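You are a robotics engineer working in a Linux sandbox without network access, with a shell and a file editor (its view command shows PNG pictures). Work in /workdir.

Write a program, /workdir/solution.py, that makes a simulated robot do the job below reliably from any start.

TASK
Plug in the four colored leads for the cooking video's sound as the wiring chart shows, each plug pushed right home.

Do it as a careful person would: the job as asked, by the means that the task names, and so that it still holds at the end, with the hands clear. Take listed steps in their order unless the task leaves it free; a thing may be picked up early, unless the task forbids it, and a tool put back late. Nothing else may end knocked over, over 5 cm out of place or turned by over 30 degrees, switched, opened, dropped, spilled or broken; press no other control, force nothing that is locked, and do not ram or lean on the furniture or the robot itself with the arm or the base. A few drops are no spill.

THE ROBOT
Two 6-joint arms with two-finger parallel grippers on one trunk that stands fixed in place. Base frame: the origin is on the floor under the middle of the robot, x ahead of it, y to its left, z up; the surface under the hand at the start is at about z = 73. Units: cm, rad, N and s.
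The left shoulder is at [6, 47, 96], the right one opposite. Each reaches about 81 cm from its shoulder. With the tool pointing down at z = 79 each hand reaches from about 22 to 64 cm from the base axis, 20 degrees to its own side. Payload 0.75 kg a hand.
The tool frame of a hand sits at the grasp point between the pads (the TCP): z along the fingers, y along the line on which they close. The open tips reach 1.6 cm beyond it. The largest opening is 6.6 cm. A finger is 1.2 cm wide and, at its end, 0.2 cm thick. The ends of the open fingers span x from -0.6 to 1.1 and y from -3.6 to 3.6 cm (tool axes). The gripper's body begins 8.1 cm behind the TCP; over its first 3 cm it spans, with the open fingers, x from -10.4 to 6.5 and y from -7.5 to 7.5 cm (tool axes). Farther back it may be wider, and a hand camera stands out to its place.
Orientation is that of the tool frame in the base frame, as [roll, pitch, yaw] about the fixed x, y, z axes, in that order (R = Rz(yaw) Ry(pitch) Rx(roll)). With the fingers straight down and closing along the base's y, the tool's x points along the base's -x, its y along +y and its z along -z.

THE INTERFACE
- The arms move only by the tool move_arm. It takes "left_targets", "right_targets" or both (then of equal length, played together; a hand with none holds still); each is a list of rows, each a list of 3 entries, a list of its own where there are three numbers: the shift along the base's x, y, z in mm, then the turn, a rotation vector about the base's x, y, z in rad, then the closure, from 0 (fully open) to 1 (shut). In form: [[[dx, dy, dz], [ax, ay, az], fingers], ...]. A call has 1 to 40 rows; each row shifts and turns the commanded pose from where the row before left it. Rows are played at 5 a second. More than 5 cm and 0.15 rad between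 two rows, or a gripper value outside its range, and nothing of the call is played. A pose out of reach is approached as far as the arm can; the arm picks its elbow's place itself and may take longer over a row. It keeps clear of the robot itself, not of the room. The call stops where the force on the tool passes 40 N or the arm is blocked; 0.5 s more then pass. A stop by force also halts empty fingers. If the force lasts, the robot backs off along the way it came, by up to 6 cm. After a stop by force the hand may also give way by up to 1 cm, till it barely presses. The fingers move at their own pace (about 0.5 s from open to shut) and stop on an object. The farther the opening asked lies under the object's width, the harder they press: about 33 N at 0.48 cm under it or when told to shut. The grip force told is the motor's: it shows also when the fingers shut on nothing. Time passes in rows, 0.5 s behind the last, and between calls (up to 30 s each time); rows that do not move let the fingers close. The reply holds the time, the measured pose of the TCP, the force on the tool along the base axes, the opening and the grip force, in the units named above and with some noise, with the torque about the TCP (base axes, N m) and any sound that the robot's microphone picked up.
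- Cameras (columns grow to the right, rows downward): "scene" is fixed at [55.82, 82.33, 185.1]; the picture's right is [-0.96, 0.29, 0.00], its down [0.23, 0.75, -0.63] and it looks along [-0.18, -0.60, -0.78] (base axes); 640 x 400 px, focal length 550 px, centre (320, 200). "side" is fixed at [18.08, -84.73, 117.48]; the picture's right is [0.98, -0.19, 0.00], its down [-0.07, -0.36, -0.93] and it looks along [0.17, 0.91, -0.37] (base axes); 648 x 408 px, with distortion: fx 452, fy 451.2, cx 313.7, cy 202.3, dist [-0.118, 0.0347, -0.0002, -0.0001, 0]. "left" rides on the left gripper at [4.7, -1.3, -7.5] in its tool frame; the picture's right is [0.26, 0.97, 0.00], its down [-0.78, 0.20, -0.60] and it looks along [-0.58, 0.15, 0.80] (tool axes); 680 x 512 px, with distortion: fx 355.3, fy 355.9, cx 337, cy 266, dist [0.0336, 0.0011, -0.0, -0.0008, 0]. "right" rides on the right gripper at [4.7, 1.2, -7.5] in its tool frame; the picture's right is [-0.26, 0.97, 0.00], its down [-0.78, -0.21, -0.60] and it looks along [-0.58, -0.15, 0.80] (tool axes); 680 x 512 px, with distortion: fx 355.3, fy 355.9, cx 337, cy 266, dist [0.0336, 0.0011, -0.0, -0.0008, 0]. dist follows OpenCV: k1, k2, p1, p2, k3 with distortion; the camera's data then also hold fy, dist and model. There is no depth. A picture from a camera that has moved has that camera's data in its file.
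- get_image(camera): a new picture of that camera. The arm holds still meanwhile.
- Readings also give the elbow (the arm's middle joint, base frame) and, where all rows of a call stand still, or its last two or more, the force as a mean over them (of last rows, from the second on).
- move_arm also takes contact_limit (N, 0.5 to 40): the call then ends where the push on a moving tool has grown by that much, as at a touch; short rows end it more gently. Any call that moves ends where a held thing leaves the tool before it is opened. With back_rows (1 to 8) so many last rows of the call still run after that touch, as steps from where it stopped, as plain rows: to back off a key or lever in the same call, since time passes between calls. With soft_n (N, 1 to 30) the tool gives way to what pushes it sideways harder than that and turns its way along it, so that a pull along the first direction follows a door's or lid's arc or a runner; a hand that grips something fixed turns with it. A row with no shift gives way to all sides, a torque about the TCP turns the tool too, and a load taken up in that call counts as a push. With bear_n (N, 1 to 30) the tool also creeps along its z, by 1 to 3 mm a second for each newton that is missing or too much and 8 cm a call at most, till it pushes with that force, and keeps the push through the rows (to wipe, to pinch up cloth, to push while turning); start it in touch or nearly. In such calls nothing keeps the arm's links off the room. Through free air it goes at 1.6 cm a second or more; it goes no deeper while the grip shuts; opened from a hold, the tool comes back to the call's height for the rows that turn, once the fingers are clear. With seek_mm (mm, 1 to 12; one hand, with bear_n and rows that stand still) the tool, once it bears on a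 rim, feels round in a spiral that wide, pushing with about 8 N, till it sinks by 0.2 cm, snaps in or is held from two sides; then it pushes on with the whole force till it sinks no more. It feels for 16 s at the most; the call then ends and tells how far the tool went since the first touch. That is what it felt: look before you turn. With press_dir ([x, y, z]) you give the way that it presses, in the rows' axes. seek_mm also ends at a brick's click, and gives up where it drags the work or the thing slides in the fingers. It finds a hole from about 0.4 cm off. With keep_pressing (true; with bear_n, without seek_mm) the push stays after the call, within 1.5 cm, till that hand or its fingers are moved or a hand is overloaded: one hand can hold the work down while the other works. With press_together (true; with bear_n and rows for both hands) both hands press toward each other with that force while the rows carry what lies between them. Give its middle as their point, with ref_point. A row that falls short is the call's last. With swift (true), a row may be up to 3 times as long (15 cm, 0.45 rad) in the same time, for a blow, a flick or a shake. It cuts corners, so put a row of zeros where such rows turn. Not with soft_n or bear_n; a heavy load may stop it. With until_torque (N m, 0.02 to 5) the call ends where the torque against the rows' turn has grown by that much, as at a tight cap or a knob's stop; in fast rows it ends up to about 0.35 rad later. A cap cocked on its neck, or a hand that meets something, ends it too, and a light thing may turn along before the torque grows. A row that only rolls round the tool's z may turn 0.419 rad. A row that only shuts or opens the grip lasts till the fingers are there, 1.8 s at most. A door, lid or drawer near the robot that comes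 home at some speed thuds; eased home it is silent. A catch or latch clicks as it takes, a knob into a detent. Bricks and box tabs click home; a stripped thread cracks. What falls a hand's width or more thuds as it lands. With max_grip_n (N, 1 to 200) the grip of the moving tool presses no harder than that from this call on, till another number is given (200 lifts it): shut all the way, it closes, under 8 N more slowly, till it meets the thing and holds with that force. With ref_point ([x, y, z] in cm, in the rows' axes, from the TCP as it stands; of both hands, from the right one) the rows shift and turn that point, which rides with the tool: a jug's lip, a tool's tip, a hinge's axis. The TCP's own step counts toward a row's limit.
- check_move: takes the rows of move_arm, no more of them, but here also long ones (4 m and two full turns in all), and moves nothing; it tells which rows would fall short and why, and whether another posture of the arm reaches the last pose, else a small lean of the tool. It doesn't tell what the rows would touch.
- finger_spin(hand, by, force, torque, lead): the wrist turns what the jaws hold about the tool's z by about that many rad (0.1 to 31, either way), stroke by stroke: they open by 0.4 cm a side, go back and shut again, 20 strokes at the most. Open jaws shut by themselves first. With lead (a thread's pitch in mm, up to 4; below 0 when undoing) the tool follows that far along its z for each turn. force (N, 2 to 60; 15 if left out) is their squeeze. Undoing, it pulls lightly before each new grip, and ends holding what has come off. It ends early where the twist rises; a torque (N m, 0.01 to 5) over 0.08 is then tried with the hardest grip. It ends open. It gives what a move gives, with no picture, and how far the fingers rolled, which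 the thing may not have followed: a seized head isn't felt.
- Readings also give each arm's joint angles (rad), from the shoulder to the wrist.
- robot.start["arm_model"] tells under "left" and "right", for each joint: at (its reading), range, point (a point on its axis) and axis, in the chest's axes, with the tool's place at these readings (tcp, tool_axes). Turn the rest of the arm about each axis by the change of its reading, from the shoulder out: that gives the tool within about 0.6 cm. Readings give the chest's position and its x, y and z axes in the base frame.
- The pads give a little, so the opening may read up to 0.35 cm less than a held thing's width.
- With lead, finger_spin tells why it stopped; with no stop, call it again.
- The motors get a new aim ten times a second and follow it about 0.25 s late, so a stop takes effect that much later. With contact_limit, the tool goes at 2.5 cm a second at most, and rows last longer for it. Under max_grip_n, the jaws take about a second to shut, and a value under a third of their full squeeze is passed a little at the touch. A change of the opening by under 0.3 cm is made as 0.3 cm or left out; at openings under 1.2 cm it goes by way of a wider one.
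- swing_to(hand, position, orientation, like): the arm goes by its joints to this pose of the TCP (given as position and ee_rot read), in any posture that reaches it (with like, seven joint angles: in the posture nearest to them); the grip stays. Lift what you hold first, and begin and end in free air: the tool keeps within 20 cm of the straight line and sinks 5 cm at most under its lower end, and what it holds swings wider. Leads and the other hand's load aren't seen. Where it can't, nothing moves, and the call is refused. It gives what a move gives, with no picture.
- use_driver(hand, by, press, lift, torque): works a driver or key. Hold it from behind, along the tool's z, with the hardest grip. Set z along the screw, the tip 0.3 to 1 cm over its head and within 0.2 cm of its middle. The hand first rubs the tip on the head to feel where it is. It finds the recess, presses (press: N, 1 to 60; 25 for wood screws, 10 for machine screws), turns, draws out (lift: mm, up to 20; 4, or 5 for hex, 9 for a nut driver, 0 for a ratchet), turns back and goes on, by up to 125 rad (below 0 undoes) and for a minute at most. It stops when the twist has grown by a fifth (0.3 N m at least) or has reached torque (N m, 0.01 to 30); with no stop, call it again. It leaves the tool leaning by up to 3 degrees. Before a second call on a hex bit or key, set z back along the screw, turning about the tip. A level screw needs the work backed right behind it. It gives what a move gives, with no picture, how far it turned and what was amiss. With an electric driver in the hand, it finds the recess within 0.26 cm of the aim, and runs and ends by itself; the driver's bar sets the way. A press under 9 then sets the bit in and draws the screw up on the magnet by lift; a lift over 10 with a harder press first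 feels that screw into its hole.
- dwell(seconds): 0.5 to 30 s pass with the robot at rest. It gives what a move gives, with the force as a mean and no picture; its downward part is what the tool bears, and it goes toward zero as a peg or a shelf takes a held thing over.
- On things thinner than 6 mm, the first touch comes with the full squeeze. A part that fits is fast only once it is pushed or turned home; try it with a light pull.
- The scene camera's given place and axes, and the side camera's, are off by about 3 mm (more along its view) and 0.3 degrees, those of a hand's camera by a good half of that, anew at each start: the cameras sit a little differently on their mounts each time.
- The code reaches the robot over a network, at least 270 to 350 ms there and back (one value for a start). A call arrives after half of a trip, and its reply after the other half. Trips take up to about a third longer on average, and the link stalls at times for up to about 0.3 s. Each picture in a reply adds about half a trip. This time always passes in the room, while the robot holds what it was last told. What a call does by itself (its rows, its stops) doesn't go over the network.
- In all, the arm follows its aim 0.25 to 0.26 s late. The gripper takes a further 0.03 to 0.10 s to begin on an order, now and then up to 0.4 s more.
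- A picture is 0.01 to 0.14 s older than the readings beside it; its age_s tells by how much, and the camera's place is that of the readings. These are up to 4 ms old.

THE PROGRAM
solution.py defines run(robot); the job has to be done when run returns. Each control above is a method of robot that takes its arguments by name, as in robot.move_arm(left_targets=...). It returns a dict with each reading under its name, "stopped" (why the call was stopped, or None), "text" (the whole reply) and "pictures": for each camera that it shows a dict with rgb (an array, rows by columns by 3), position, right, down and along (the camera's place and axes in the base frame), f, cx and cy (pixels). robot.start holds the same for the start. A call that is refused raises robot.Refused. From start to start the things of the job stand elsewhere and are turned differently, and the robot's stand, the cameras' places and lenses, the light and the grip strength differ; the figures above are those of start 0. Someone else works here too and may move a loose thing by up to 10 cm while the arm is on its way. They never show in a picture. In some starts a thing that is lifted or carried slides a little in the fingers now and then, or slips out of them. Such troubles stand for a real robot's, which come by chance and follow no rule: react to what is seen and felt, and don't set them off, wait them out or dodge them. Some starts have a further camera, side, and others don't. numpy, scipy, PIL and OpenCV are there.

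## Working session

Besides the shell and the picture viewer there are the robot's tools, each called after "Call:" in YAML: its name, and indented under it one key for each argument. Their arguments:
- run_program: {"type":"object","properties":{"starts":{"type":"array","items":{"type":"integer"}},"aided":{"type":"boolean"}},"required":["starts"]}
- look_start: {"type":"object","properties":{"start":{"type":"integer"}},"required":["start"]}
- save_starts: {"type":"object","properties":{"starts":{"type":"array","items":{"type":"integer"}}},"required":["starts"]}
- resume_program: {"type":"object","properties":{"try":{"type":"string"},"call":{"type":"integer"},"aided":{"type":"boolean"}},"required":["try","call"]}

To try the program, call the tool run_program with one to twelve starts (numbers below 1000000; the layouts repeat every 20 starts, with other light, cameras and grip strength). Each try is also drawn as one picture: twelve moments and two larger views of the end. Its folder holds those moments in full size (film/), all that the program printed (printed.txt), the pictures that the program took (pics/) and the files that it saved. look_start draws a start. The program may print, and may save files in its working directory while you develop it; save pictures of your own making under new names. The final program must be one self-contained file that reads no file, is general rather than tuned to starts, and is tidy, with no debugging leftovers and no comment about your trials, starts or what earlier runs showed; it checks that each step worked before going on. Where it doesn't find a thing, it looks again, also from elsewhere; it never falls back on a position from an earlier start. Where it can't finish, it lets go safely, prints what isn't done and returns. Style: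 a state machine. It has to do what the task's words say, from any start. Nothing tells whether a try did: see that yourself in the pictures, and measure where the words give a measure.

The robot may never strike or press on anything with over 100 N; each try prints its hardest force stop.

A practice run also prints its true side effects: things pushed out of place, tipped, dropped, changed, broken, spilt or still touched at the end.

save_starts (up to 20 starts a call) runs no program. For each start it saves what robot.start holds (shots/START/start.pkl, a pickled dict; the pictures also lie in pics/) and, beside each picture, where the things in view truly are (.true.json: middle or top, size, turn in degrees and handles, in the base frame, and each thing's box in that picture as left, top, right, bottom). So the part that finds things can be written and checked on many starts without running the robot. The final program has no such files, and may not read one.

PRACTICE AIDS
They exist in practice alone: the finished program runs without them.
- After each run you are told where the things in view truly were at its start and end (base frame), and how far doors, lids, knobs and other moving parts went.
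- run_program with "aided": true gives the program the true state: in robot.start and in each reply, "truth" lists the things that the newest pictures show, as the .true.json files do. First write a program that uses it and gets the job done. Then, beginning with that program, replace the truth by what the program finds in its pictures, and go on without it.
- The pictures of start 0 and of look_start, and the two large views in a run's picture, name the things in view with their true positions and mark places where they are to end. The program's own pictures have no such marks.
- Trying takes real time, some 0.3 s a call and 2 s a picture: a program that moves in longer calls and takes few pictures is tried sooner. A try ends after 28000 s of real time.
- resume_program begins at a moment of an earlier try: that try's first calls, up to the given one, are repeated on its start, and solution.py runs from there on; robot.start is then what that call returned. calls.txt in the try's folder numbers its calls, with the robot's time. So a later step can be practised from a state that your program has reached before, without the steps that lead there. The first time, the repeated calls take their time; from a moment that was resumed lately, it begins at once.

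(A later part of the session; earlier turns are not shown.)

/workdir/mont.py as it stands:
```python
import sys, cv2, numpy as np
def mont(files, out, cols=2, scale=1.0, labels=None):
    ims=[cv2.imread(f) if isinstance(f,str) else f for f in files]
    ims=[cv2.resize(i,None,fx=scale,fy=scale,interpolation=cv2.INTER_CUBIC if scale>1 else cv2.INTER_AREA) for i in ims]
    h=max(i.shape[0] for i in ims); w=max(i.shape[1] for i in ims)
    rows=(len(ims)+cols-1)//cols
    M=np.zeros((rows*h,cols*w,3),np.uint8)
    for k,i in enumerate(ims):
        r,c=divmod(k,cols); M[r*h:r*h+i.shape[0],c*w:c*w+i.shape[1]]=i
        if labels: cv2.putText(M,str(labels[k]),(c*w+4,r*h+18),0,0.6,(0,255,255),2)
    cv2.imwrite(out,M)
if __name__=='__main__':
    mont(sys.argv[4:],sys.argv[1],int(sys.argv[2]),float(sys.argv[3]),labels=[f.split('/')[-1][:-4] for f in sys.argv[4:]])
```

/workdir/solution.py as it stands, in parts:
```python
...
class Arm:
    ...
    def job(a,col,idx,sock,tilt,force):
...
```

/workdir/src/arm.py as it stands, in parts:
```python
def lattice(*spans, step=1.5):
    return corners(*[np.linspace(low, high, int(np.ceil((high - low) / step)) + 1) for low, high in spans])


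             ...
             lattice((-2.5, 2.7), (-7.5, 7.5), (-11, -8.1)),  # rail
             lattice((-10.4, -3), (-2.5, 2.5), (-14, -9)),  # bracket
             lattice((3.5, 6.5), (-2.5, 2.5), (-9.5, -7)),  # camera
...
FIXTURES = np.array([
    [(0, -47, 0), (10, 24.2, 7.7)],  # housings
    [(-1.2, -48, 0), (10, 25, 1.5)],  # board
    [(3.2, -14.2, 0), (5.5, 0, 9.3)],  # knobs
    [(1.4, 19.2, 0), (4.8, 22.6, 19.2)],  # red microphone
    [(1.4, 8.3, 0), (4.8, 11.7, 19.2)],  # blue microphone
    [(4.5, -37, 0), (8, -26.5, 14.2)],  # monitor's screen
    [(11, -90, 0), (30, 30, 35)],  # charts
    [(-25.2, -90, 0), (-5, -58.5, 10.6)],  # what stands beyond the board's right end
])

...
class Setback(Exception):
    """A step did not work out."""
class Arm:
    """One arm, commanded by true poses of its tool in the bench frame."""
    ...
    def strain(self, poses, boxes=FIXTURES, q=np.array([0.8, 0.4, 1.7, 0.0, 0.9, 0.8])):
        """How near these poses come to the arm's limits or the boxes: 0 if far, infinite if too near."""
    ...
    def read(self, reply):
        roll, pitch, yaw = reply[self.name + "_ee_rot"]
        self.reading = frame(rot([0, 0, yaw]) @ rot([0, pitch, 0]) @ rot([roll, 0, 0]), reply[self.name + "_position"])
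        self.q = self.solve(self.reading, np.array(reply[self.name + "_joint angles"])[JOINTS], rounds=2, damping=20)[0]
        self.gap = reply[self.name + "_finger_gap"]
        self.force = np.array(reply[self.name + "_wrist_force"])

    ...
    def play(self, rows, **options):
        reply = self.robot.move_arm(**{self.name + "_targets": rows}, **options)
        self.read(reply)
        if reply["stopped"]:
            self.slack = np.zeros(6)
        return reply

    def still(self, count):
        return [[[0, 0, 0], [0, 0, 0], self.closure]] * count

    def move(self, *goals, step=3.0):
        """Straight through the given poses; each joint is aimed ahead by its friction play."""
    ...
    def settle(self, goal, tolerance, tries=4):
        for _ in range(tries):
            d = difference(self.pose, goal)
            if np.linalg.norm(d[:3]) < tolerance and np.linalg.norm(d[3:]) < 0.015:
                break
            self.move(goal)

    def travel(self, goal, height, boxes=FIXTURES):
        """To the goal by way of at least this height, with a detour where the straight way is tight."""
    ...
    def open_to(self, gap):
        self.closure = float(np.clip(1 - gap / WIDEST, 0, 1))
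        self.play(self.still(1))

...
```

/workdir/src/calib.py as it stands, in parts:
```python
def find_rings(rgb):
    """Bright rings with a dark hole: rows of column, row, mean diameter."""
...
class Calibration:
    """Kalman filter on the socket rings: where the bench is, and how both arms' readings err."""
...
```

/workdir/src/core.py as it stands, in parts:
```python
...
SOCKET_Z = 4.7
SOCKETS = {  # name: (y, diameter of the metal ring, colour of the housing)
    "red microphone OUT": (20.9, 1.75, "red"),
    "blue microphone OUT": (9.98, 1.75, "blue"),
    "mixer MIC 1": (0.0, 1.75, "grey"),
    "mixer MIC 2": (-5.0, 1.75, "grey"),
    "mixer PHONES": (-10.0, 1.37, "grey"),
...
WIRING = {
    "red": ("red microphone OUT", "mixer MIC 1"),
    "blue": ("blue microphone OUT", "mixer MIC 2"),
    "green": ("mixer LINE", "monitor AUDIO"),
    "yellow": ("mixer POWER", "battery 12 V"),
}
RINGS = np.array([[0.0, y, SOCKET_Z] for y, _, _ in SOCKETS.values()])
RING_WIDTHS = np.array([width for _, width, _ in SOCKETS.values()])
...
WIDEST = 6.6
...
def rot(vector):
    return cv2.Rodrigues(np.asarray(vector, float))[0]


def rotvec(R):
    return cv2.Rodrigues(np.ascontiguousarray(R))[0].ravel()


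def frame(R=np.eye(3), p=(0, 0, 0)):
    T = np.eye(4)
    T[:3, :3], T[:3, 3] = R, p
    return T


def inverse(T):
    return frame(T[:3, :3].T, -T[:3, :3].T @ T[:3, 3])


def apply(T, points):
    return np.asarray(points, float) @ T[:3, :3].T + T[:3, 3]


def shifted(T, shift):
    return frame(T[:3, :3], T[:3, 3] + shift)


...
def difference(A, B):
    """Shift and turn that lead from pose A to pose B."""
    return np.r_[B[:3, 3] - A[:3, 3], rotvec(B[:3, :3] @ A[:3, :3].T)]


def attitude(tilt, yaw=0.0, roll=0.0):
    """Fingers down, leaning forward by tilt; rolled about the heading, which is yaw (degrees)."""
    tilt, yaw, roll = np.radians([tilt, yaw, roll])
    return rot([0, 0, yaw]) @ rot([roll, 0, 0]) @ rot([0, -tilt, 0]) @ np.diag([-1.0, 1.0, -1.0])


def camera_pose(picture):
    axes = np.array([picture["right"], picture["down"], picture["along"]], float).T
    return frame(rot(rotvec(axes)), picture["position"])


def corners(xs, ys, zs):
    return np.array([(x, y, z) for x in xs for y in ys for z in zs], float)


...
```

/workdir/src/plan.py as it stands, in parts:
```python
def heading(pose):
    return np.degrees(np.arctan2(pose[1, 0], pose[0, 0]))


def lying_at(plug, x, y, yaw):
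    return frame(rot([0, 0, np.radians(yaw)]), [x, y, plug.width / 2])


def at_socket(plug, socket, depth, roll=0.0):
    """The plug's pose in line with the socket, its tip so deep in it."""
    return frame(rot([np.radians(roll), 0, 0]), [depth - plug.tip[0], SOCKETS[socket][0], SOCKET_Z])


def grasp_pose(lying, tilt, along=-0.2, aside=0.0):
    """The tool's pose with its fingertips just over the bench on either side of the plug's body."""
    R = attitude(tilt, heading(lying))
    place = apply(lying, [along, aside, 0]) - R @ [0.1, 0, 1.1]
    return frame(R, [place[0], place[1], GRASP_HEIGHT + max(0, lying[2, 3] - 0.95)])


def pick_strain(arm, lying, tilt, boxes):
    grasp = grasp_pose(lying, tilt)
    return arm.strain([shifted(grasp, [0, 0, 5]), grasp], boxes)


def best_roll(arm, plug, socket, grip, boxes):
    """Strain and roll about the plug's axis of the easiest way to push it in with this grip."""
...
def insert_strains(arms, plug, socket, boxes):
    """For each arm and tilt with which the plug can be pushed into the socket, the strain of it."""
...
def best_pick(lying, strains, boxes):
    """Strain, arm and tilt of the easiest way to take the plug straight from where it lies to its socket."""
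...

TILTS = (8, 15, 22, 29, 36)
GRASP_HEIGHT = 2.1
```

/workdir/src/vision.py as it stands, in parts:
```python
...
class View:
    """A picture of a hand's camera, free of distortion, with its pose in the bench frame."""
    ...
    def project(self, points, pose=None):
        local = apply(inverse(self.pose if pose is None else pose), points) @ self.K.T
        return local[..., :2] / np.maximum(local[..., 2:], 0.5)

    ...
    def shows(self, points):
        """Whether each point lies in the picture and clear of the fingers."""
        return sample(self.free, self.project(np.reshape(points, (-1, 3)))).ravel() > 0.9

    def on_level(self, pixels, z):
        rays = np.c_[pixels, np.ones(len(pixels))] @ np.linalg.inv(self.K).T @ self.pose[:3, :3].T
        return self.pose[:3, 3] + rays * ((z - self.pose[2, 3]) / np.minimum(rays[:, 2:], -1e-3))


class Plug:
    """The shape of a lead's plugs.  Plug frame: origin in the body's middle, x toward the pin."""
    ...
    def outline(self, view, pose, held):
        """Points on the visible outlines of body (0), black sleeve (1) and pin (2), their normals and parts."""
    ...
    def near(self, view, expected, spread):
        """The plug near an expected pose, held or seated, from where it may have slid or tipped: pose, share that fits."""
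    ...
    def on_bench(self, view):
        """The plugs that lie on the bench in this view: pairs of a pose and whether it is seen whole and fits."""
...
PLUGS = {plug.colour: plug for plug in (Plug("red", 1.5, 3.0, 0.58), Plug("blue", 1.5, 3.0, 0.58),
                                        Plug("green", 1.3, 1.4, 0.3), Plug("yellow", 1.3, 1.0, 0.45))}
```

View /workdir/v/a.png

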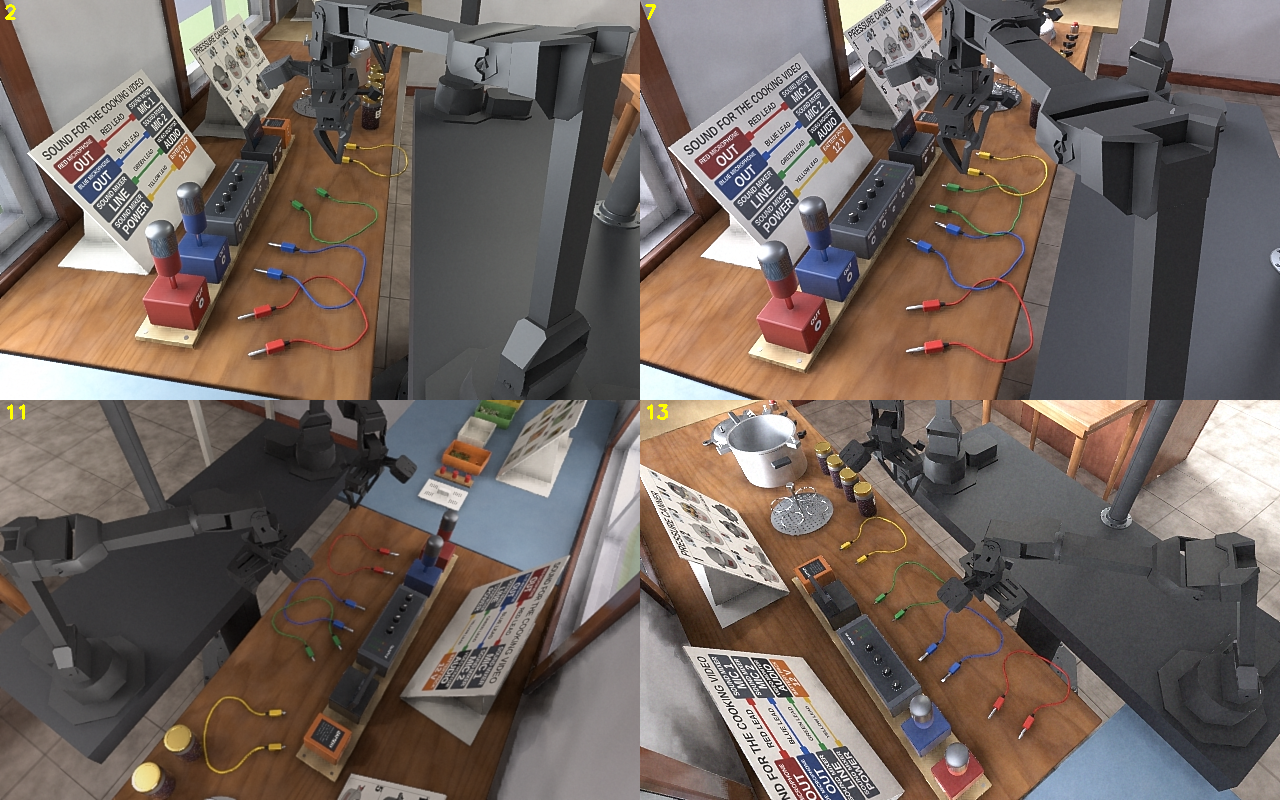

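```bash
cd /workdir && python3 - <<'E'
s=open('src/arm.py').read()
s=s.replace("    [(-25.2, -90, 0), (-5, -58.5, 10.6)],  # what stands beyond the board's right end\n","    [(-25.2, -90, 0), (-19, -58.5, 10.6)],  # jars\n    [(-14, -90, 0), (6, -64, 9)],  # rack\n")
s=s.replace("lattice((-10.4, -3), (-2.5, 2.5), (-14, -9)),  # bracket","lattice((-9.9, -3), (-2.4, 2.4), (-14, -9.4)),  # bracket\n             lattice((-10.8, -10.8), (-2.4, 2.4), (-12, -11.2)),")
s=s.replace("(1.4, 19.2, 0)","(1.5, 19.2, 0)").replace("(1.4, 8.3, 0)","(1.5, 8.3, 0)")
open('src/arm.py','w').write(s)
s=open('src/plan.py').read()
s=s.replace("(8, 15, 22, 29, 36)","(8, 15, 22, 29, 35, 41)")
open('src/plan.py','w').write(s)
E
python3 t5.py
cat > src/job.py <<'E'


class Job:
    """The state machine: each state is a method that does one step, checks it and gives the next state."""

    def __init__(self, robot):
        self.calibration = Calibration()
        self.arms = [Arm(robot, name, self.calibration) for name in ("left", "right")]
        self.colour_of = {socket: colour for colour, sockets in WIRING.items() for socket in sockets}
        self.loose = {colour: [] for colour in WIRING}
        self.seated = set()
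        self.setbacks = dict.fromkeys(self.colour_of, 0)
        self.surveys = self.inspections = 0
        self.arm = self.socket = self.plug = self.lying = self.tilt = self.grip = self.place = None
        self.holding = False

    def run(self):
        state = self.survey
        while state:
            try:
                state = state()
            except Setback as setback:
                self.note(f"{state.__name__}: {setback}")
                state = self.recover
        for socket, colour in self.colour_of.items():
            if socket not in self.seated:
                print(f"Not done: the {colour} lead is not home in the {socket}.")

    def note(self, text):
        print(text)

    # Shared steps

    @property
    def boxes(self):
        """What the hand has to keep clear of: the fixtures and the other seated plugs."""
        plugs = [[(-4, SOCKETS[socket][0] - 0.75, 4), (0, SOCKETS[socket][0] + 0.75, 5.4)] for socket in self.seated - {self.socket}]
        return np.concatenate([FIXTURES, np.reshape(plugs, (-1, 2, 3))])

    def park(self, arm):
        place = self.calibration.x[:3] + [28, 36 * arm.side, 100]
        if np.linalg.norm(arm.pose[:3, 3] - place) > 6:
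            arm.travel(frame(attitude(5), place), 14, self.boxes)

    def take_turn(self, arm):
        self.park(self.arms[arm is self.arms[0]])
        self.arm = arm

    def look(self):
        """A picture from where the hand is; it updates where the loose plugs lie."""
        view = self.arm.look()
        for colour, plug in PLUGS.items():
            found = [(pose, sure) for pose, sure in plug.on_bench(view) if not self.shows_seated(view, colour, pose)]
            for pose, sure in self.loose[colour]:
                here = [known for other, known in found if np.linalg.norm(other[:3, 3] - pose[:3, 3]) < 3.5]
                missing = view.shows(apply(pose, corners((-3, 3), (-2, 2), (0,)))).all() and view.depth(pose[:3, 3]) < 40
                if (sure and not any(here)) if here else not missing:
                    found = [(other, known) for other, known in found if np.linalg.norm(other[:3, 3] - pose[:3, 3]) >= 3.5]
                    found.append((pose, sure))
            self.loose[colour] = sorted(found, key=lambda sighting: not sighting[1])[:4]
        return view

    def shows_seated(self, view, colour, pose):
        """Whether what seems to lie at this pose is a plug in its socket, seen against the bench."""
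        homes = [[-1.5, SOCKETS[socket][0], SOCKET_Z] for socket in WIRING[colour] if socket in self.seated]
        return any(np.linalg.norm(view.on_level(view.project([home]), pose[2, 3]) - pose[:3, 3]) < 2 for home in homes)

    def look_from(self, arm, place, tilts, yaw=0.0):
        """Look with the first of these tilts that the arm can take there; None if there is none."""
        for tilt in tilts:
            pose = frame(attitude(tilt, yaw), place)
            if arm.strain([pose], self.boxes) < 1.2:
                self.take_turn(arm)
                arm.closure = 0.0
                arm.travel(pose, 11, self.boxes)
                return self.look()
        return None

    def nearer_arms(self, y):
        return sorted(self.arms, key=lambda arm: abs(arm.shoulder[1] + self.calibration.x[1] - y))

    def measure_grip(self, view):
        """Find the held plug in the view and keep its pose in the tool frame."""
        pose, share = self.plug.near(view, view.tool @ self.grip, Plug.HELD)
        self.share = share
        if share < 0.55:
            return False
        self.grip = inverse(view.tool) @ pose
        return True

    def depth_in(self, view, socket):
        """How far the plug stands short of home in the socket (cm); None if it is not seen there."""
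        plug = PLUGS[self.colour_of[socket]]
        home = at_socket(plug, socket, plug.pin, self.rolls.get(socket, 0.0))
        pose, share = plug.near(view, home, Plug.SEATED)
        off = home[:3, 3] - pose[:3, 3]
        self.share = share
        return off[0] if share > 0.5 and np.abs(off[1:]).max() < 0.5 else None

    # States

    def survey(self):
        """Find the sockets, and learn each arm's errors from views of them."""
        self.surveys += 1
        self.rolls = {}
        shift = (self.surveys - 1) * np.array([-1.0, 6.0 * (-1) ** self.surveys, 1.0])
        for arm, views in zip(self.arms, SURVEY):
            seen = 0
            for place, tilts in views:
                if seen or place[2] > 20:
                    view = self.look_from(arm, place + shift * (not seen), tilts)
                    seen += view is not None and len(view.sockets) > 1
            if seen < 3:
                self.note("The sockets were not found.")
                self.calibration.__init__()
                return self.survey if self.surveys < 4 else self.finish
        return self.choose

    def choose(self):
        """Pick the next socket, the plug for it, the arm and the way to hold it."""
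        waiting = [socket for socket in self.colour_of if socket not in self.seated and self.setbacks[socket] < 8]
        if not waiting:
            return self.inspect
        self.socket = min(waiting, key=lambda socket: self.setbacks[socket] // 3)
        colour = self.colour_of[self.socket]
        self.plug = PLUGS[colour]
        free = [socket for socket in WIRING[colour] if socket not in self.seated]
        poses = sorted([pose for pose, sure in self.loose[colour] if sure][:len(free)], key=lambda pose: -pose[1, 3])
        if len(poses) < len(free) and self.search(len(free)):
            poses = sorted([pose for pose, sure in self.loose[colour] if sure][:len(free)], key=lambda pose: -pose[1, 3])
        if not poses:
            raise Setback(f"no loose {colour} plug is in sight")
        self.lying = poses[min(free.index(self.socket), len(poses) - 1)]
        return self.plan

    def search(self, count):
        """Look over the bench, at likely places first, till so many plugs of the colour are seen."""
        colour = self.plug.colour
        row = sorted(range(32, -57, -14), key=lambda y: abs(y - SOCKETS[self.socket][0]))
        spots = [pose[:2, 3] for pose, sure in self.loose[colour] if not sure] + [(x, y) for y in row for x in (-9, -22)]
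        for x, y in spots:
            for arm in self.nearer_arms(y):
                if self.look_from(arm, [min(x - 2, -11), y, 19], (4, -6, 14)):
                    break
            if sum(sure for _, sure in self.loose[colour]) >= count:
                break
        return True

    def plan(self):
        strains = insert_strains(self.arms, self.plug, self.socket, self.boxes)
        strain, arm, self.tilt = best_pick(self.lying, strains, self.boxes)
        self.place = None
        if strain > 2:
            ways = []
            for y in np.linspace(self.lying[1, 3], SOCKETS[self.socket][0], 3):
                for x, aside, yaw in [(x, aside, yaw) for x in (-10, -14) for aside in (0, -5, 5) for yaw in (0, 25, -25)]:
                    place = lying_at(self.plug, x, y + aside, yaw)
                    ways.append((best_pick(place, strains, self.boxes)[0], place))
            moves = {(arm, tilt): pick_strain(arm, self.lying, tilt, self.boxes) for arm in self.arms for tilt in (0, 8, 15, 22, 29, -10)}
            for onward, place in sorted(ways, key=lambda way: way[0]):
                first, mover, tilt = best_pick(place, moves, self.boxes)
                if first < np.inf and onward + 1 < strain:
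                    arm, self.tilt, self.place = mover, tilt, place
                    break
        if arm is None:
            raise Setback("the plug lies out of reach")
        self.take_turn(arm)
        self.note(f"{self.socket}: {arm.name} tilt {self.tilt} strain {strain:.1f} at {self.lying[:2, 3].round(1)} {heading(self.lying):.0f} {'' if self.place is None else self.place[:2, 3]}")
        return self.approach

    def approach(self):
        """Hover over the plug and see where exactly it lies now."""
        arm = self.arm
        arm.closure = 0.25
        for attempt in range(4):
            hover = shifted(grasp_pose(self.lying, self.tilt, along=-1.2), [0, 0, 4])
            if attempt:
                arm.move(hover)
            else:
                arm.travel(hover, 9, self.boxes)
            self.look()
            moves = [(np.linalg.norm(pose[:3, 3] - self.lying[:3, 3]), pose) for pose, sure in self.loose[self.plug.colour] if sure]
            moved, pose = min(moves, key=lambda move: move[0], default=(np.inf, None))
            if moved > 3.5:
                raise Setback("the plug is not where it was")
            turned, self.lying = abs(difference(pose, self.lying)[5]), pose
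            if moved < 1.0 and turned < 0.15:
                return self.grasp
            if pick_strain(arm, pose, self.tilt, self.boxes) > 2.5:
                return self.plan
        raise Setback("the plug does not lie still")

    def grasp(self):
        arm, plug = self.arm, self.plug
        goal = grasp_pose(self.lying, self.tilt, aside=-arm.centre)
        arm.closure = 1 - (plug.width + 1.4) / WIDEST
        arm.move(shifted(goal, [0, 0, 2.2]))
        arm.settle(shifted(goal, [0, 0, 2.2]), 0.15, 2)
        arm.move(shifted(goal, [0, 0, 0.15]), step=1.2)
        arm.settle(goal, 0.15, 2)
        self.grip = inverse(arm.pose) @ self.lying
        arm.open_to(0)
        self.holding = arm.gap > 0.3
        if abs(arm.gap - plug.width + 0.1) > 0.2:
            raise Setback(f"the fingers closed to {arm.gap} cm, not on the plug alone")
        self.grip = frame(attitude(self.tilt).T, self.grip[:3, 3] * [1, 0, 1] + [0, arm.centre, 0])
        self.loose[plug.colour] = [sighting for sighting in self.loose[plug.colour] if sighting[0] is not self.lying]
        arm.move(shifted(arm.pose, [0, 0, 2]), step=1.0)
        if not self.measure_grip(arm.look()):
            raise Setback("the plug is not seen between the fingers")
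        arm.centre = self.grip[1, 3]
        return self.carry if self.place is None else self.shift

    def shift(self):
        """Lay the plug where it can be taken in a way that suits its socket."""
        self.arm.travel(shifted(self.place, [0, 0, 1.5]) @ inverse(self.grip), 6, self.boxes)
        self.lay_down()
        self.setbacks[self.socket] += 1
        return self.choose

    def lay_down(self):
        arm = self.arm
        pose = arm.pose
        arm.move(shifted(pose, [0, 0, GRASP_HEIGHT + 0.2 - pose[2, 3]]), step=1.2)
        self.let_go()
        self.look()

    def let_go(self):
        arm = self.arm
        arm.open_to(self.plug.width + 1.1)
        self.holding = False
        arm.move(shifted(arm.pose, [-0.5, 0, 2]), shifted(arm.pose, [-3, 0, 5]), step=1.5)
        arm.open_to(WIDEST)

    def facing(self, lower=0.0):
        """The tool's pose from which both the held plug and its socket's ring can be seen."""
        pose = at_socket(self.plug, self.socket, -2.5, self.roll) @ frame(p=[0, -1.15 * self.arm.side, -0.6 - lower])
        return pose @ inverse(self.grip)

    def carry(self):
        strain, self.roll = best_roll(self.arm, self.plug, self.socket, self.grip, self.boxes)
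        if strain == np.inf:
            raise Setback("the plug sits askew in the fingers")
        self.arm.travel(self.facing(), 9, self.boxes)
        self.pushes = 0
        return self.align

    def align(self):
        """Measure ring and plug in one picture, and bring the tip before the hole."""
        arm = self.arm
        for lower in (0.0, 0.0, 0.6, -0.4):
            arm.settle(self.facing(lower), 0.3, 2)
            view = arm.look()
            held = self.measure_grip(view)
            self.note(f"  grip {self.grip[:3, 3].round(2)} pitch {np.degrees(rotvec(attitude(self.tilt) @ self.grip[:3, :3])[1]):.1f} share {self.share:.2f} roll {self.roll} ring {self.socket in view.sockets}")
            if held and self.socket in view.sockets:
                break
        if not held:
            raise Setback("the plug is not seen between the fingers")
        goals = [at_socket(self.plug, self.socket, depth, self.roll) @ inverse(self.grip) for depth in (-1.6, -0.9, -0.35, self.plug.pin)]
        if arm.strain(goals[-1:], self.boxes, arm.q) == np.inf:
            raise Setback("the plug sits askew in the fingers")
        arm.move(*goals[:2], step=1.0)
        arm.settle(goals[1], 0.1, 3)
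        arm.move(goals[2], step=0.6)
        return self.insert

    def insert(self):
        """Feel for the hole and push till the plug snaps home."""
        arm, plug = self.arm, self.plug
        self.pushes += 1
        before = apply(arm.pose @ self.grip, plug.tip) - [0, SOCKETS[self.socket][0], SOCKET_Z]
        for force in (20, 30):
            reply = arm.play(arm.still(5), bear_n=force, seek_mm=4, press_dir=[1, 0, 0])
            arm.slack = np.zeros(6)
            depth = apply(arm.pose @ self.grip, plug.tip)[0]
            snapped = "snap" in str(reply.get("heard", ""))
            self.note(f"  push {force} from {before.round(2)}: short {plug.pin - depth:.2f} {reply.get('heard')} {[v for k, v in reply.items() if 'went' in k]} {str(reply['stopped'])[28:70]}")
            if snapped:
                self.rolls[self.socket] = self.roll
                return self.release
            if depth < 0.45:
                break
        arm.move(shifted(arm.pose, [-depth - 1.5, 0, 0]), step=1.0)
        if self.pushes < 3:
            return self.align
        raise Setback("the plug does not go home")

    def release(self):
        self.seated.add(self.socket)
        self.let_go()
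        short = self.depth_in(self.look(), self.socket)
        self.note(f"  seated, short {short} share {self.share:.2f}")
        return self.choose

    def recover(self):
        """Lay down what is held, get clear and look again."""
        arm = self.arm
        if self.socket is None:
            return self.survey if self.surveys < 4 else self.finish
        self.setbacks[self.socket] += 1
        try:
            if self.holding and arm.gap > 0.3:
                tip = apply(arm.pose @ self.grip, self.plug.tip)
                if tip[0] > -6 and tip[2] > 2.5:
                    arm.move(shifted(arm.pose, [-6 - tip[0], 0, 0]), step=1.5)
                self.lay_down()
            elif arm.pose[2, 3] < 9:
                self.let_go()
                self.look()
        except Setback as setback:
            self.note(f"recover: {setback}")
            arm.open_to(self.plug.width + 1.1)
        self.holding = False
        return self.choose

    def inspect(self):
        return self.finish

    def finish(self):
        for arm in self.arms:
            try:
                self.park(arm)
            except Setback as setback:
                self.note(f"finish: {setback}")
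        return None


SURVEY = [
    [((-19, 14, 24), (28, 15)), ((-18, 24, 21), (3,)), ((-18, 4, 21), (3, 12)), ((-16, -6, 13), (25, 35)),
     ((-15, 6, 11), (30, 20)), ((-14, 17, 12), (20, 10))],
    [((-19, -34, 24), (28, 15)), ((-18, -44, 21), (3,)), ((-18, -24, 21), (3, 12)), ((-16, -16, 13), (25, 35)),
     ((-15, -28, 11), (30, 20)), ((-14, -40, 12), (20, 10))],
]


def run(robot):
    Job(robot).run()
E
cat > build.sh <<'E'
cd /workdir; cat src/core.py src/vision.py src/calib.py src/arm.py src/plan.py src/job.py > solution.py; [ "$1" = dev ] && cat src/dev.py >> solution.py; python3 -c "import solution"
E
cat > src/dev.py <<'E'


import pickle
np.set_printoptions(suppress=True, linewidth=200, precision=2)
_look = Arm.look
_n = [0]
_views = []
def _dev_look(self):
    self.calibration.last = None
    v = _look(self)
    _n[0] += 1
    _views.append((self.name, v.pose, v.tool, self.gap, self.calibration.last, len(v.sockets)))
    pickle.dump(_views, open('views.pkl', 'wb'))
    return v
Arm.look = _dev_look
Job.note = lambda self, text: print(f'[{_n[0]}]', text)
E
sh build.sh dev; grep -n "heard" runs/005_start0/calls.txt | head -3 | cut -c1-300
```

```text
0 [52.67 14.  ] l29/-36:0.8 l35/0:0.1 l41/12:0.3 l29/0:0.0 r29/12:0.3 r29/0:0.0 r29/0:0.0 r29/-12:0.1 3
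1 [52.67  4.  ] l41/12:0.3 l29/-12:0.1 l29/24:0.9 r22/12:0.3 r15/0:0.3 r15/0:0.5 r8/0:0.6 r15/0:0.5 3
2 [52.67  9.  ] l41/12:0.3 l29/0:0.0 l41/0:0.3 l29/-12:0.1 r22/12:0.5 r29/0:0.0 r35/0:0.1 r29/-12:0.5 3
3 [52.67  9.  ] l8/-36:1.3 l15/0:0.7 l41/0:0.2 r35/24:0.6 r15/12:0.3 r15/0:0.3 r8/0:0.7 r15/0:0.6 3
4 [47.67 14.  ] l29/-36:0.6 l29/0:0.0 l41/0:0.2 l29/0:0.0 r29/12:0.1 r29/0:0.0 r29/0:0.0 r29/-12:0.1 2
5 [47.67 -1.  ] l41/0:0.2 l29/-12:0.1 l41/0:0.2 r29/0:0.0 r29/0:0.0 r35/-12:0.2 r35/0:0.6 r8/0:0.8 3
6 [52.67  9.  ] l41/12:0.8 l35/0:0.2 l41/0:0.2 l29/-12:0.1 r22/12:0.1 r22/0:0.1 r35/0:0.1 r35/-12:0.3 3
7 [52.67  9.  ] l41/12:0.3 l29/0:0.0 l41/0:0.2 l29/-12:0.2 r29/0:0.0 r29/0:0.0 r35/0:0.1 r35/-12:0.3 3
8 [52.67  9.  ] l41/12:0.6 l35/0:0.1 l41/0:0.2 l29/-12:0.1 r29/0:0.0 r29/0:0.0 r35/0:0.1 r35/-12:0.4 3
9 [52.67  9.  ] l41/12:0.4 l35/0:0.2 l41/0:0.2 l35/-12:0.7 r29/0:0.2 r29/0:0.0 r15/0:0.6 r15/0:0.5 3
10 [52.67  9.  ] l35/24:0.8 l35/0:0.1 l41/0:0.2 l29/-12:0.4 r22/12:0.3 r15/0:0.3 r8/0:0.9 r8/0:0.9 3
11 [52.67 14.  ] l41/12:0.3 l29/0:0.0 l41/12:0.3 l29/0:0.3 l35/-12:0.6 r29/0:0.0 r15/12:0.8 r15/0:0.4 3
12 [52.67 14.  ] l8/-36:1.5 l35/0:0.5 l41/12:0.3 l29/0:0.0 r29/12:0.2 r29/0:0.0 r29/0:0.0 r35/-12:0.1 3
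13 [52.67  4.  ] l41/12:0.3 l29/-12:0.1 l41/0:0.2 r29/12:0.2 r22/0:0.1 r15/0:0.3 r8/0:0.7 r8/0:0.7 3
14 [52.67  9.  ] l41/12:0.8 l35/0:0.1 l41/0:0.2 l29/-12:0.1 r22/12:0.3 r15/0:0.3 r35/0:0.5 r8/0:1.0 3
15 [47.67 -1.  ] l8/-36:1.3 l41/-12:0.6 l41/0:0.4 r29/0:0.0 r35/0:0.3 r8/0:0.7 r8/0:0.8 r8/0:0.9 3
16 [52.67 14.  ] l8/-36:1.4 l35/0:0.4 l41/12:0.3 l29/0:0.0 r29/12:0.3 r29/0:0.0 r29/0:0.0 r35/-12:0.1 3
17 [52.67  9.  ] l15/-36:1.3 l15/0:0.7 l41/0:0.2 l29/-12:0.3 r29/0:0.0 r29/0:0.0 r29/0:0.0 r29/-12:0.1 3
18 [52.67  9.  ] l41/12:0.3 l29/0:0.0 l41/0:0.2 l35/-12:0.5 r29/0:0.0 r29/0:0.0 r8/0:0.8 r8/0:0.6 3
19 [52.67 19.  ] l29/-24:1.3 l35/0:0.1 l41/12:0.3 l29/0:0.0 l29/-12:0.2 r29/0:0.0 r41/12:0.8 r15/0:0.4 3
```

```bash
cd /workdir && sed -i 's/snapped = "snap" in str(reply.get("heard", ""))/snapped = any(line.startswith("heard") and "snap" in line for line in reply["text"].splitlines())/' src/job.py && sh build.sh dev
```

```text
(no output)
```

Call:
run_program:
  starts: [0]

```text
start 0: the program ran to its end; ended at 829 s after 403 calls; force stops 6, the hardest at 49 N; side effects: none; picture: runs/006_start0/film.png
truly, at the start (base frame, cm): red lead middle [24.9, 27.4, 73.1]; red plug middle [36.7, 32.1, 73.7], turned -86.0 degrees; red plug middle [37.2, 24.1, 73.7], turned -86.0 degrees; blue lead middle [29.2, 7.8, 73.4]; blue plug middle [42.0, 14.8, 73.7], turned -77.0 degrees; blue plug middle [40.4, 5.7, 73.8], turned -80.0 degrees; green lead middle [33.5, -5.4, 73.3]; green plug middle [45.5, -6.2, 73.6], turned -112.0 degrees; green plug middle [42.3, -13.5, 73.6], turned -113.0 degrees; yellow lead middle [27.8, -23.8, 73.2]; yellow plug middle [39.0, -27.6, 73.6], turned -128.0 degrees; yellow plug middle [34.1, -33.8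, 73.6], turned -128.0 degrees; mixer line knob middle [57.0, 0.9, 81.4], turned to 0.0 degrees (shut 0.0, open 270.0); mixer phones knob middle [57.0, 4.9, 81.4], turned to 0.0 degrees (shut 0.0, open 270.0); second mixer knob middle [57.0, 8.8, 81.4], turned to 0.0 degrees (shut 0.0, open 270.0); first mixer knob middle [57.0, 12.8, 81.4], turned to 0.0 degrees (shut 0.0, open 270.0)
truly, at the end (base frame, cm): red lead middle [40.6, 24.1, 74.7]; red plug middle [52.3, 35.0, 77.6], turned -90.0 degrees; red plug middle [52.2, 14.0, 77.6], turned -90.0 degrees; blue lead middle [39.6, 17.2, 74.8]; blue plug middle [52.3, 24.0, 77.6], turned -90.0 degrees; blue plug middle [50.6, 9.0, 77.5], turned -90.0 degrees; green lead middle [40.3, -8.0, 74.9]; green plug middle [51.5, -1.0, 77.6], turned -90.0 degrees; green plug middle [51.4, -15.3, 77.6], turned -90.0 degrees; yellow lead middle [40.6, -17.9, 75.3]; yellow plug middle [51.2, -6.0, 77.6], turned -89.0 degrees; yellow plug middle [51.3, -29.7, 77.6], turned -89.0 degrees; bean jar middle [30.6, -47.5, 78.2], turned -107.0 degrees; bean jar middle [30.6, -56.5, 78.2], turned -90.0 degrees; bean jar middle [30.6, -65.5, 78.2], turned -73.0 degrees; jar rack middle [48.3, -60.0, 79.2], turned -90.0 degrees
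truly, parts that move: mixer line knob turns from 0 (shut) to 270 (open) degrees: 0 at the start, 0 to 0 on the way, 0 at the end; mixer phones knob turns from 0 (shut) to 270 (open) degrees: 0 at the start, 0 to 0 on the way, 0 at the end; second mixer knob turns from 0 (shut) to 270 (open) degrees: 0 at the start, 0 to 0 on the way, 0 at the end; first mixer knob turns from 0 (shut) to 270 (open) degrees: 0 at the start, 0 to 0 on the way, 0 at the end
h 20 from [-0.25 -0.01  0.32]: short 1.34 None [[0.08, -0.27, -0.07]] 
[68] align: the arm did not get to its goal
[69] mixer LINE: right tilt 35 strain 0.5 at [ -7.7 -16.6] -10 
[72]   grip [ 0.12 -0.15  1.73] pitch -1.0 share 0.85 roll 12 ring True
[72]   push 20 from [-0.37 -0.04  0.35]: short 1.37 None [[0.05, -0.07, -0.03]] ): the arm was blocked; the commanded pose
[73]   grip [ 0.13 -0.15  1.72] pitch -0.9 share 0.85 roll 12 ring True
[73]   push 20 from [-0.19 -0.04  0.55]: short 1.44 None [[0.04, -0.17, 0.03]] ): the arm was blocked; the commanded pose
[74]   grip [ 0.15 -0.16  1.71] pitch -0.4 share 0.85 roll 12 ring True
[74]   push 20 from [-0.4   0.03  0.01]: short 0.36 None [[0.55, 0.0, 0.03]] ): it sank and bears again, or is held fro
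[74]   push 30 from [-0.4   0.03  0.01]: short -0.04 snap [[0.48, 0.03, -0.12]] ): the force on the tool passed its limit 
[75]   seated, short 0.020674719825618526 share 0.92
[75] monitor AUDIO: right tilt 29 strain 0.0 at [-10.6 -27.3] -24 
[78]   grip [ 0.14 -0.14  1.63] pitch -0.9 share 0.86 roll 0 ring True
[78]   push 20 from [-0.43  0.05  0.03]: short -0.02 snap [[0.82, 0.0, 0.03]] ): it sank and bears again, or is held fro
[79]   seated, short 0.016777803618609477 share 0.92
[79] mixer POWER: right tilt 29 strain 0.1 at [-13.7 -41.6] -38 
[82]   grip [ 0.2  -0.11  1.66] pitch -0.6 share 0.86 roll 12 ring False
[83]   grip [ 0.2  -0.1   1.65] pitch -0.7 share 0.87 roll 12 ring False
[84]   grip [ 0.19 -0.15  1.65] pitch -0.7 share 0.86 roll 12 ring True
[84]   push 20 from [-0.35 -0.06  0.25]: short 0.05 snap [[0.69, -0.02, 0.05]] ): it sank and bears again, or is held fro
[85]   seated, short -0.07140567557472277 share 0.89
[85] battery 12 V: right tilt 29 strain 0.1 at [-18.7 -47.8] -38 
[89]   grip [ 0.24 -0.12  1.6 ] pitch -1.0 share 0.86 roll -12 ring False
[90]   grip [ 0.24 -0.12  1.6 ] pitch -1.0 share 0.86 roll -12 ring False
[91]   grip [ 0.23 -0.12  1.61] pitch -1.1 share 0.86 roll -12 ring False
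[92]   grip [ 0.23 -0.12  1.61] pitch -1.0 share 0.85 roll -12 ring False
[92]   push 20 from [-0.32 -0.1  -0.18]: short -0.04 snap [[0.87, 0.02, 0.07]] ): it sank and bears again, or is held fro
[93]   seated, short -0.02068850668548028 share 0.92
[108] choose: no loose blue plug is in sight
[109] plan: the plug lies out of reach
[109] plan: the plug lies out of reach
[109] plan: the plug lies out of reach
[109] plan: the plug lies out of reach
Not done: the blue lead is not home in the mixer MIC 2.
```

```bash
cd /workdir && head -32 runs/006_start0/printed.txt | cut -c1-230; ls runs/006_start0/pics | head -5; head -30 runs/006_start0/calls.txt | cut -c1-200
```

```text
[12] red microphone OUT: left tilt 35 strain 0.9 at [-17.   18.1] 4 
[15]   grip [0.3  0.14 1.57] pitch -0.2 share 0.89 roll -36 ring True
[15]   push 20 from [-0.37 -0.09 -0.06]: short 1.17 None [[1.44, 0.03, -0.11]] : it sank and bears again, or is held from
[15]   push 30 from [-0.37 -0.09 -0.06]: short -0.29 snap [[1.54, 0.03, 0.03]] : the force on the tool passed its limit a
[16]   seated, short -0.08220649518266998 share 0.91
[16] mixer MIC 1: left tilt 35 strain 0.1 at [-16.5  10.1] 3 
[17] mixer MIC 1: left tilt 8 strain 0.7 at [-15.5  10.9] -44 
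[20]   grip [0.25 0.2  1.65] pitch -0.2 share 0.91 roll 0 ring True
[20]   push 20 from [-0.33 -0.06  0.  ]: short 1.05 None [[0.84, 0.01, -0.08]] : it sank and bears again, or is held from
[20]   push 30 from [-0.33 -0.06  0.  ]: short 0.06 snap [[1.12, -0.03, -0.05]] : the force on the tool passed its limit a
[21]   seated, short 0.06338239258770462 share 0.92
[21] blue microphone OUT: left tilt 41 strain 0.3 at [-11.6   0.6] 13 
[24]   grip [0.67 0.22 1.38] pitch -0.2 share 0.89 roll 12 ring False
[25]   grip [0.67 0.23 1.39] pitch -0.3 share 0.88 roll 12 ring False
[26]   grip [0.68 0.22 1.37] pitch -0.2 share 0.91 roll 12 ring False
[27]   grip [0.67 0.23 1.39] pitch -0.3 share 0.87 roll 12 ring False
[27]   push 20 from [-0.08  0.06  0.09]: short 0.66 None [[0.4, 0.02, -0.09]] 
[27]   push 30 from [-0.08  0.06  0.09]: short -0.22 snap [[0.98, -0.02, 0.04]] : the force on the tool passed its limit a
[28]   seated, short -0.08199827631751222 share 0.87
[28] mixer MIC 2: left tilt 29 strain 0.0 at [-13.3  -8.5] 10 
[32]   grip [0.01 0.18 1.51] pitch -0.7 share 0.89 roll 0 ring True
[32]   push 20 from [-0.33  0.1  -0.  ]: short 0.97 None [[0.92, -0.01, -0.09]] : it sank and bears again, or is held from
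[32]   push 30 from [-0.33  0.1  -0.  ]: short 0.91 None [[0.14, -0.05, 0.01]] 
[32] insert: stopped in row 5 (left hand): the force on the tool passed its limit at 40 N (the readings are from after the stop); the commanded pose is now the measured one
[32] recover: stopped in row 3 (left hand): the force on the tool passed its limit at 49 N (the readings are from after the stop); the commanded pose is now the measured one
[46] choose: no loose blue plug is in sight
[61] choose: no loose blue plug is in sight
[61] mixer LINE: right tilt 29 strain 0.5 at [ -7.4 -20.1] -21 
[64]   grip [ 0.06 -0.22  1.34] pitch -1.1 share 0.90 roll 12 ring True
[64]   push 20 from [-0.36 -0.19 -0.36]: short 1.36 None [[0.07, -0.1, 0.12]] 
[64] align: the arm did not get to its goal
[65] mixer LINE: right tilt 29 strain 0.5 at [ -8.7 -17.2] -13 
000_left.json
000_left.png
000_right.json
000_right.png
000_scene.json
1 3.0 s move_arm
2 5.6 s move_arm
3 5.9 s get_image
4 9.0 s move_arm
5 9.3 s get_image
6 12.4 s move_arm
7 12.7 s get_image
8 15.4 s move_arm
9 15.7 s get_image
10 18.2 s move_arm
11 18.5 s get_image
12 20.9 s move_arm
13 21.2 s get_image
14 24.2 s move_arm
15 26.7 s move_arm
16 27.0 s get_image
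17 29.6 s move_arm
18 29.9 s get_image
19 33.1 s move_arm
20 33.4 s get_image
21 36.0 s move_arm
22 36.3 s get_image
23 39.0 s move_arm
24 39.4 s get_image
25 42.0 s move_arm
26 42.4 s get_image
27 46.0 s move_arm
28 48.6 s move_arm
29 49.0 s get_image
30 50.6 s move_arm
```

```bash
cd /workdir && cat > dv.py <<'E'
"""python3 dv.py RUN COLS SCALE CROP n1 n2 ...: the n-th look of a run (1-based)"""
import sys,cv2,glob
from mont import mont
run=glob.glob('runs/'+sys.argv[1]+'*')[0]; cols=int(sys.argv[2]); sc=float(sys.argv[3]); crop=sys.argv[4]=='c'
fs=[f for f in sorted(glob.glob(run+'/pics/*.png'),key=lambda f:int(f.split('/')[-1].split('_')[0])) if not f.split('/')[-1].startswith('000')]
ims=[];lab=[]
for n in sys.argv[5:]:
    f=fs[int(n)-1]; im=cv2.imread(f)
    if crop: im=im[60:400,210:470]
    ims.append(cv2.rotate(im,cv2.ROTATE_180));lab.append(n+':'+f.split('/')[-1][:-4])
mont(ims,'v/a.png',cols,sc,lab)
E
python3 dv.py 006 6 1 c 24 26 27 32 64 72 82 83 84 89 91 92
```

```text
(no output)
```

View /workdir/v/a.png

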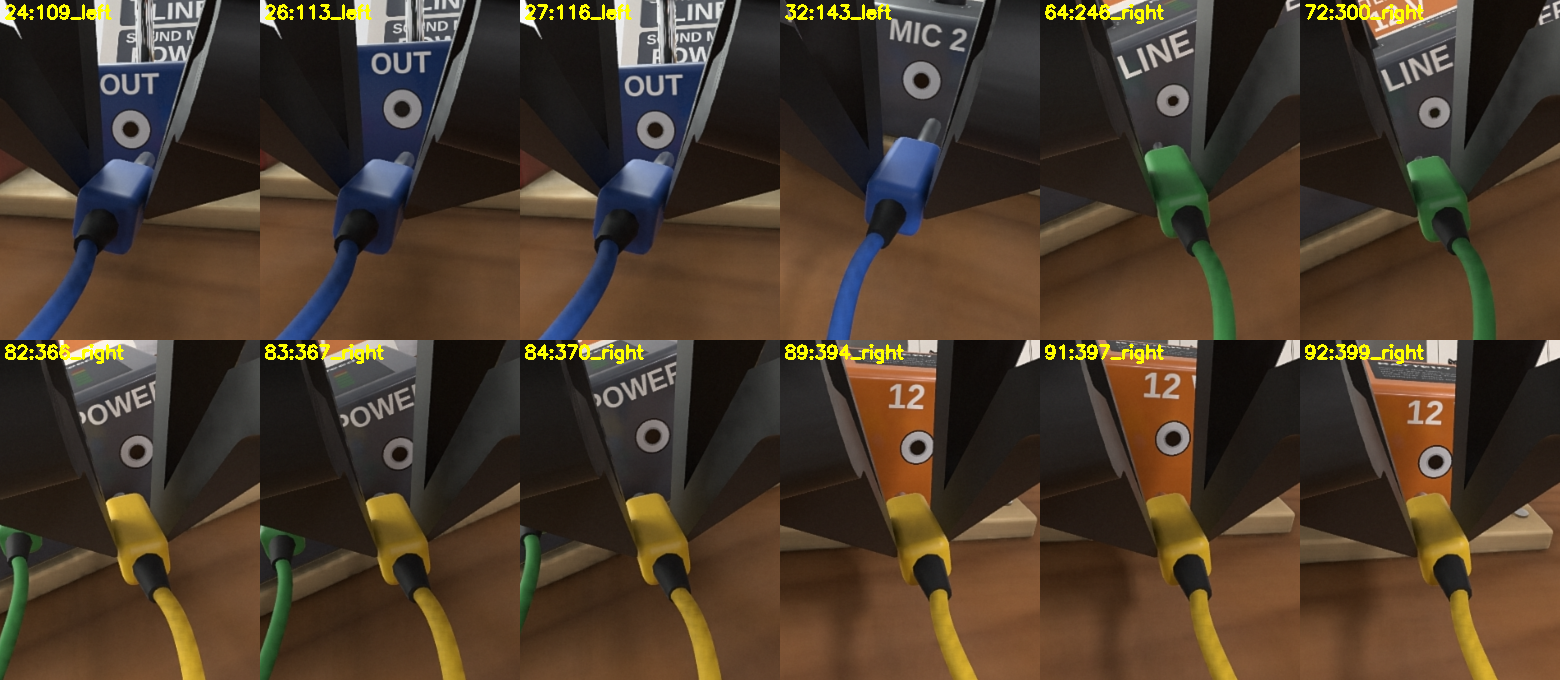

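```bash
cd /workdir && cat > off.py <<'E'
import sys,pickle,json,glob,cv2,time,numpy as np
np.set_printoptions(precision=2,suppress=True,linewidth=200)
exec(''.join(open(f'src/{n}.py').read() for n in ('core','vision','calib','arm','plan')))
from mont import mont
def prep(p,pose,mount,gap=6.6):
    v=View(p,mount,gap); v.pose=pose
    return v
def mount_of(st,h):
    r,pi,y=st[h+'_ee_rot']; T=frame(rot([0,0,y])@rot([0,pi,0])@rot([r,0,0]),st[h+'_position'])
    return inverse(T)@camera_pose(st['pictures'][h])
def draw(v,kind,pose,im,k=1,o=(0,0),held=False,col=(255,255,255)):
    pts,n,parts=kind.outline(v,pose,held)
    for q in (v.project(apply(pose,pts))-o+.5)*k-.5: cv2.circle(im,(int(round(q[0])),int(round(q[1]))),0 if k==1 else 1,col,-1)
ST0=pickle.load(open('shots/0/start.pkl','rb'))
def load(run,n):
    run=glob.glob('runs/'+run+'*')[0]
    fs=[f for f in sorted(glob.glob(run+'/pics/*.png'),key=lambda f:int(f.split('/')[-1].split('_')[0])) if not f.split('/')[-1].startswith('000')]
    h,pose,tool,gap=pickle.load(open(run+'/views.pkl','rb'))[n-1][:4]
    js=fs[n-1][:-4]+'.json'
    import os
    p=json.load(open(js if os.path.exists(js) else run+f'/pics/000_{h}.json')); p['rgb']=cv2.imread(fs[n-1])[...,::-1].copy()
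    v=prep(p,pose,mount_of(ST0,h),gap); v.tool=tool; v.hand=h
    return v
E
cat > t6.py <<'E'
from off import *
V=pickle.load(open('runs/006_start0/views.pkl','rb'))
print([(i+1,v[4]) for i,v in enumerate(V[:34])])
for n,j in ((24,1),(26,1),(27,1),(32,3),(64,5),(72,5),(84,6),(91,9)):
    v=load('006',n); c=v.project(RINGS[j:j+1]); sp=np.stack([v.project(RINGS[j:j+1]+d)-c for d in np.eye(3)[1:]*.01],1)
    print(n,find_rings(v.rgb),c,np.sqrt(abs(np.linalg.det(sp)))*100*RING_WIDTHS[j])
E
python3 t6.py
```

```text
[(1, (np.float64(70.9), [42.3, 48.7, 59.1, 62.6, 55.3, 65.9])), (2, None), (3, (np.float64(35.3), [1.4, 2.2, 3.3])), (4, (np.float64(35.7), [1.1, 1.2, 0.9])), (5, (np.float64(11.9), [0.6])), (6, (np.float64(11.3), [1.6])), (7, (np.float64(69.8), [28.3, 25.4, 24.4, 23.8, 24.8, 27.0])), (8, None), (9, (np.float64(47.0), [5.1, 5.1, 6.0, 7.0])), (10, (np.float64(35.6), [1.1, 1.1, 1.1])), (11, (np.float64(23.7), [0.8, 0.9])), (12, (np.float64(23.0), [1.5, 1.6])), (13, (np.float64(11.5), [1.6])), (14, (np.float64(11.9), [0.5])), (15, (np.float64(23.1), [3.1, 1.5])), (16, (np.float64(11.5), [1.5])), (17, (np.float64(11.8), [0.6])), (18, (np.float64(47.5), [0.7, 0.7, 0.7, 0.7])), (19, (np.float64(12.0), [0.0])), (20, (np.float64(11.7), [1.4])), (21, None), (22, (np.float64(11.7), [0.7])), (23, None), (24, None), (25, None), (26, None), (27, None), (28, None), (29, (np.float64(23.7), [0.6, 0.7])), (30, (np.float64(34.9), [1.4, 1.3, 1.7])), (31, (np.float64(11.9), [0.5])), (32, (np.float64(12.0), [0.3])), (33, (np.float64(23.9), [0.4, 0.5])), (34, (np.float64(35.8), [0.2, 0.2, 0.1]))]
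24 [[338.28 270.25  37.02]] [[339.31 269.19]] [37.04]
26 [[326.9  290.57  37.62]] [[327.53 289.17]] [37.6]
27 [[333.73 269.53  36.56]] [[334.43 268.03]] [36.53]
32 [[327.72 319.16  36.53]] [[327.73 319.14]] [36.84]
64 [[336.45 299.13  30.97]] [[336.46 299.21]] [31.29]
72 [[334.85 286.95  29.94]
 [416.95 441.89   9.97]] [[334.88 286.94]] [30.45]
84 [[336.66 303.55  32.12]] [[336.56 303.58]] [32.35]
91 [[336.43 301.05  32.2 ]] [[337.03 300.  ]] [32.61]
```

```bash
cd /workdir && sed -n 143,156p runs/006_start0/calls.txt; sed -n 246,256p runs/006_start0/calls.txt; cat > solution.py <<'E'
import numpy as np
np.set_printoptions(suppress=True,precision=2,linewidth=200)
def run(robot):
    p0=np.array(robot.start['left_position']); r0=np.array(robot.start['left_ee_rot'])
    print(list(robot.start))
    def go(rows,**o):
        try: r=robot.move_arm(left_targets=rows,**o)
        except robot.Refused as e: print('refused',o,e); return
        print(o,r['time_s'],np.array(r['left_position'])-p0,np.degrees(np.array(r['left_ee_rot'])-r0),r['left_wrist_force'],r['left_ft_torque'],r.get('heard'),r['stopped'],[v for k,v in r.items() if 'went' in k])
    Z=[[0,0,0],[0,0,0],1.0]
    go([Z]*5,bear_n=10,seek_mm=4,press_dir=[1,0,0],soft_n=2)
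    go([Z]*5,bear_n=10,seek_mm=4,press_dir=[1,0,0])
    for f in (10,15,20):
        go([Z]*15,bear_n=f,press_dir=[1,0,0],soft_n=2)
E
```

```text
143 309.3 s move_arm
144 309.6 s get_image
145 311.9 s move_arm
146 314.6 s move_arm
147 315.0 s get_image
148 317.9 s move_arm
149 318.3 s get_image
150 321.2 s move_arm
151 323.9 s move_arm
152 324.2 s get_image
153 326.9 s move_arm
154 327.3 s get_image
155 330.0 s move_arm
156 332.5 s move_arm
246 516.1 s move_arm
247 517.9 s move_arm
248 518.2 s get_image
249 521.6 s move_arm
250 521.9 s get_image
251 523.8 s move_arm
252 525.2 s move_arm
253 526.5 s move_arm
254 527.7 s move_arm
255 529.2 s move_arm
256 529.5 s get_image
```

```bash
cd /workdir && awk '/get_image/{n++} (n==32&&c++<12)||(n==64&&d++<10){print n,$0}' runs/006_start0/calls.txt
```

```text
32 116 239.0 s get_image
32 117 242.2 s move_arm
32 118 243.5 s move_arm
32 119 244.8 s move_arm
32 120 246.1 s move_arm
32 121 247.3 s move_arm
32 122 254.4 s move_arm
32 123 272.1 s move_arm
32 124 274.0 s move_arm
32 125 275.4 s move_arm
32 126 276.7 s move_arm
32 127 279.4 s move_arm
64 209 424.1 s get_image
64 210 427.2 s move_arm
64 211 428.4 s move_arm
64 212 446.4 s move_arm
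64 213 447.9 s move_arm
64 214 449.3 s move_arm
64 215 451.4 s move_arm
64 216 453.1 s move_arm
64 217 454.3 s move_arm
64 218 456.4 s move_arm
```

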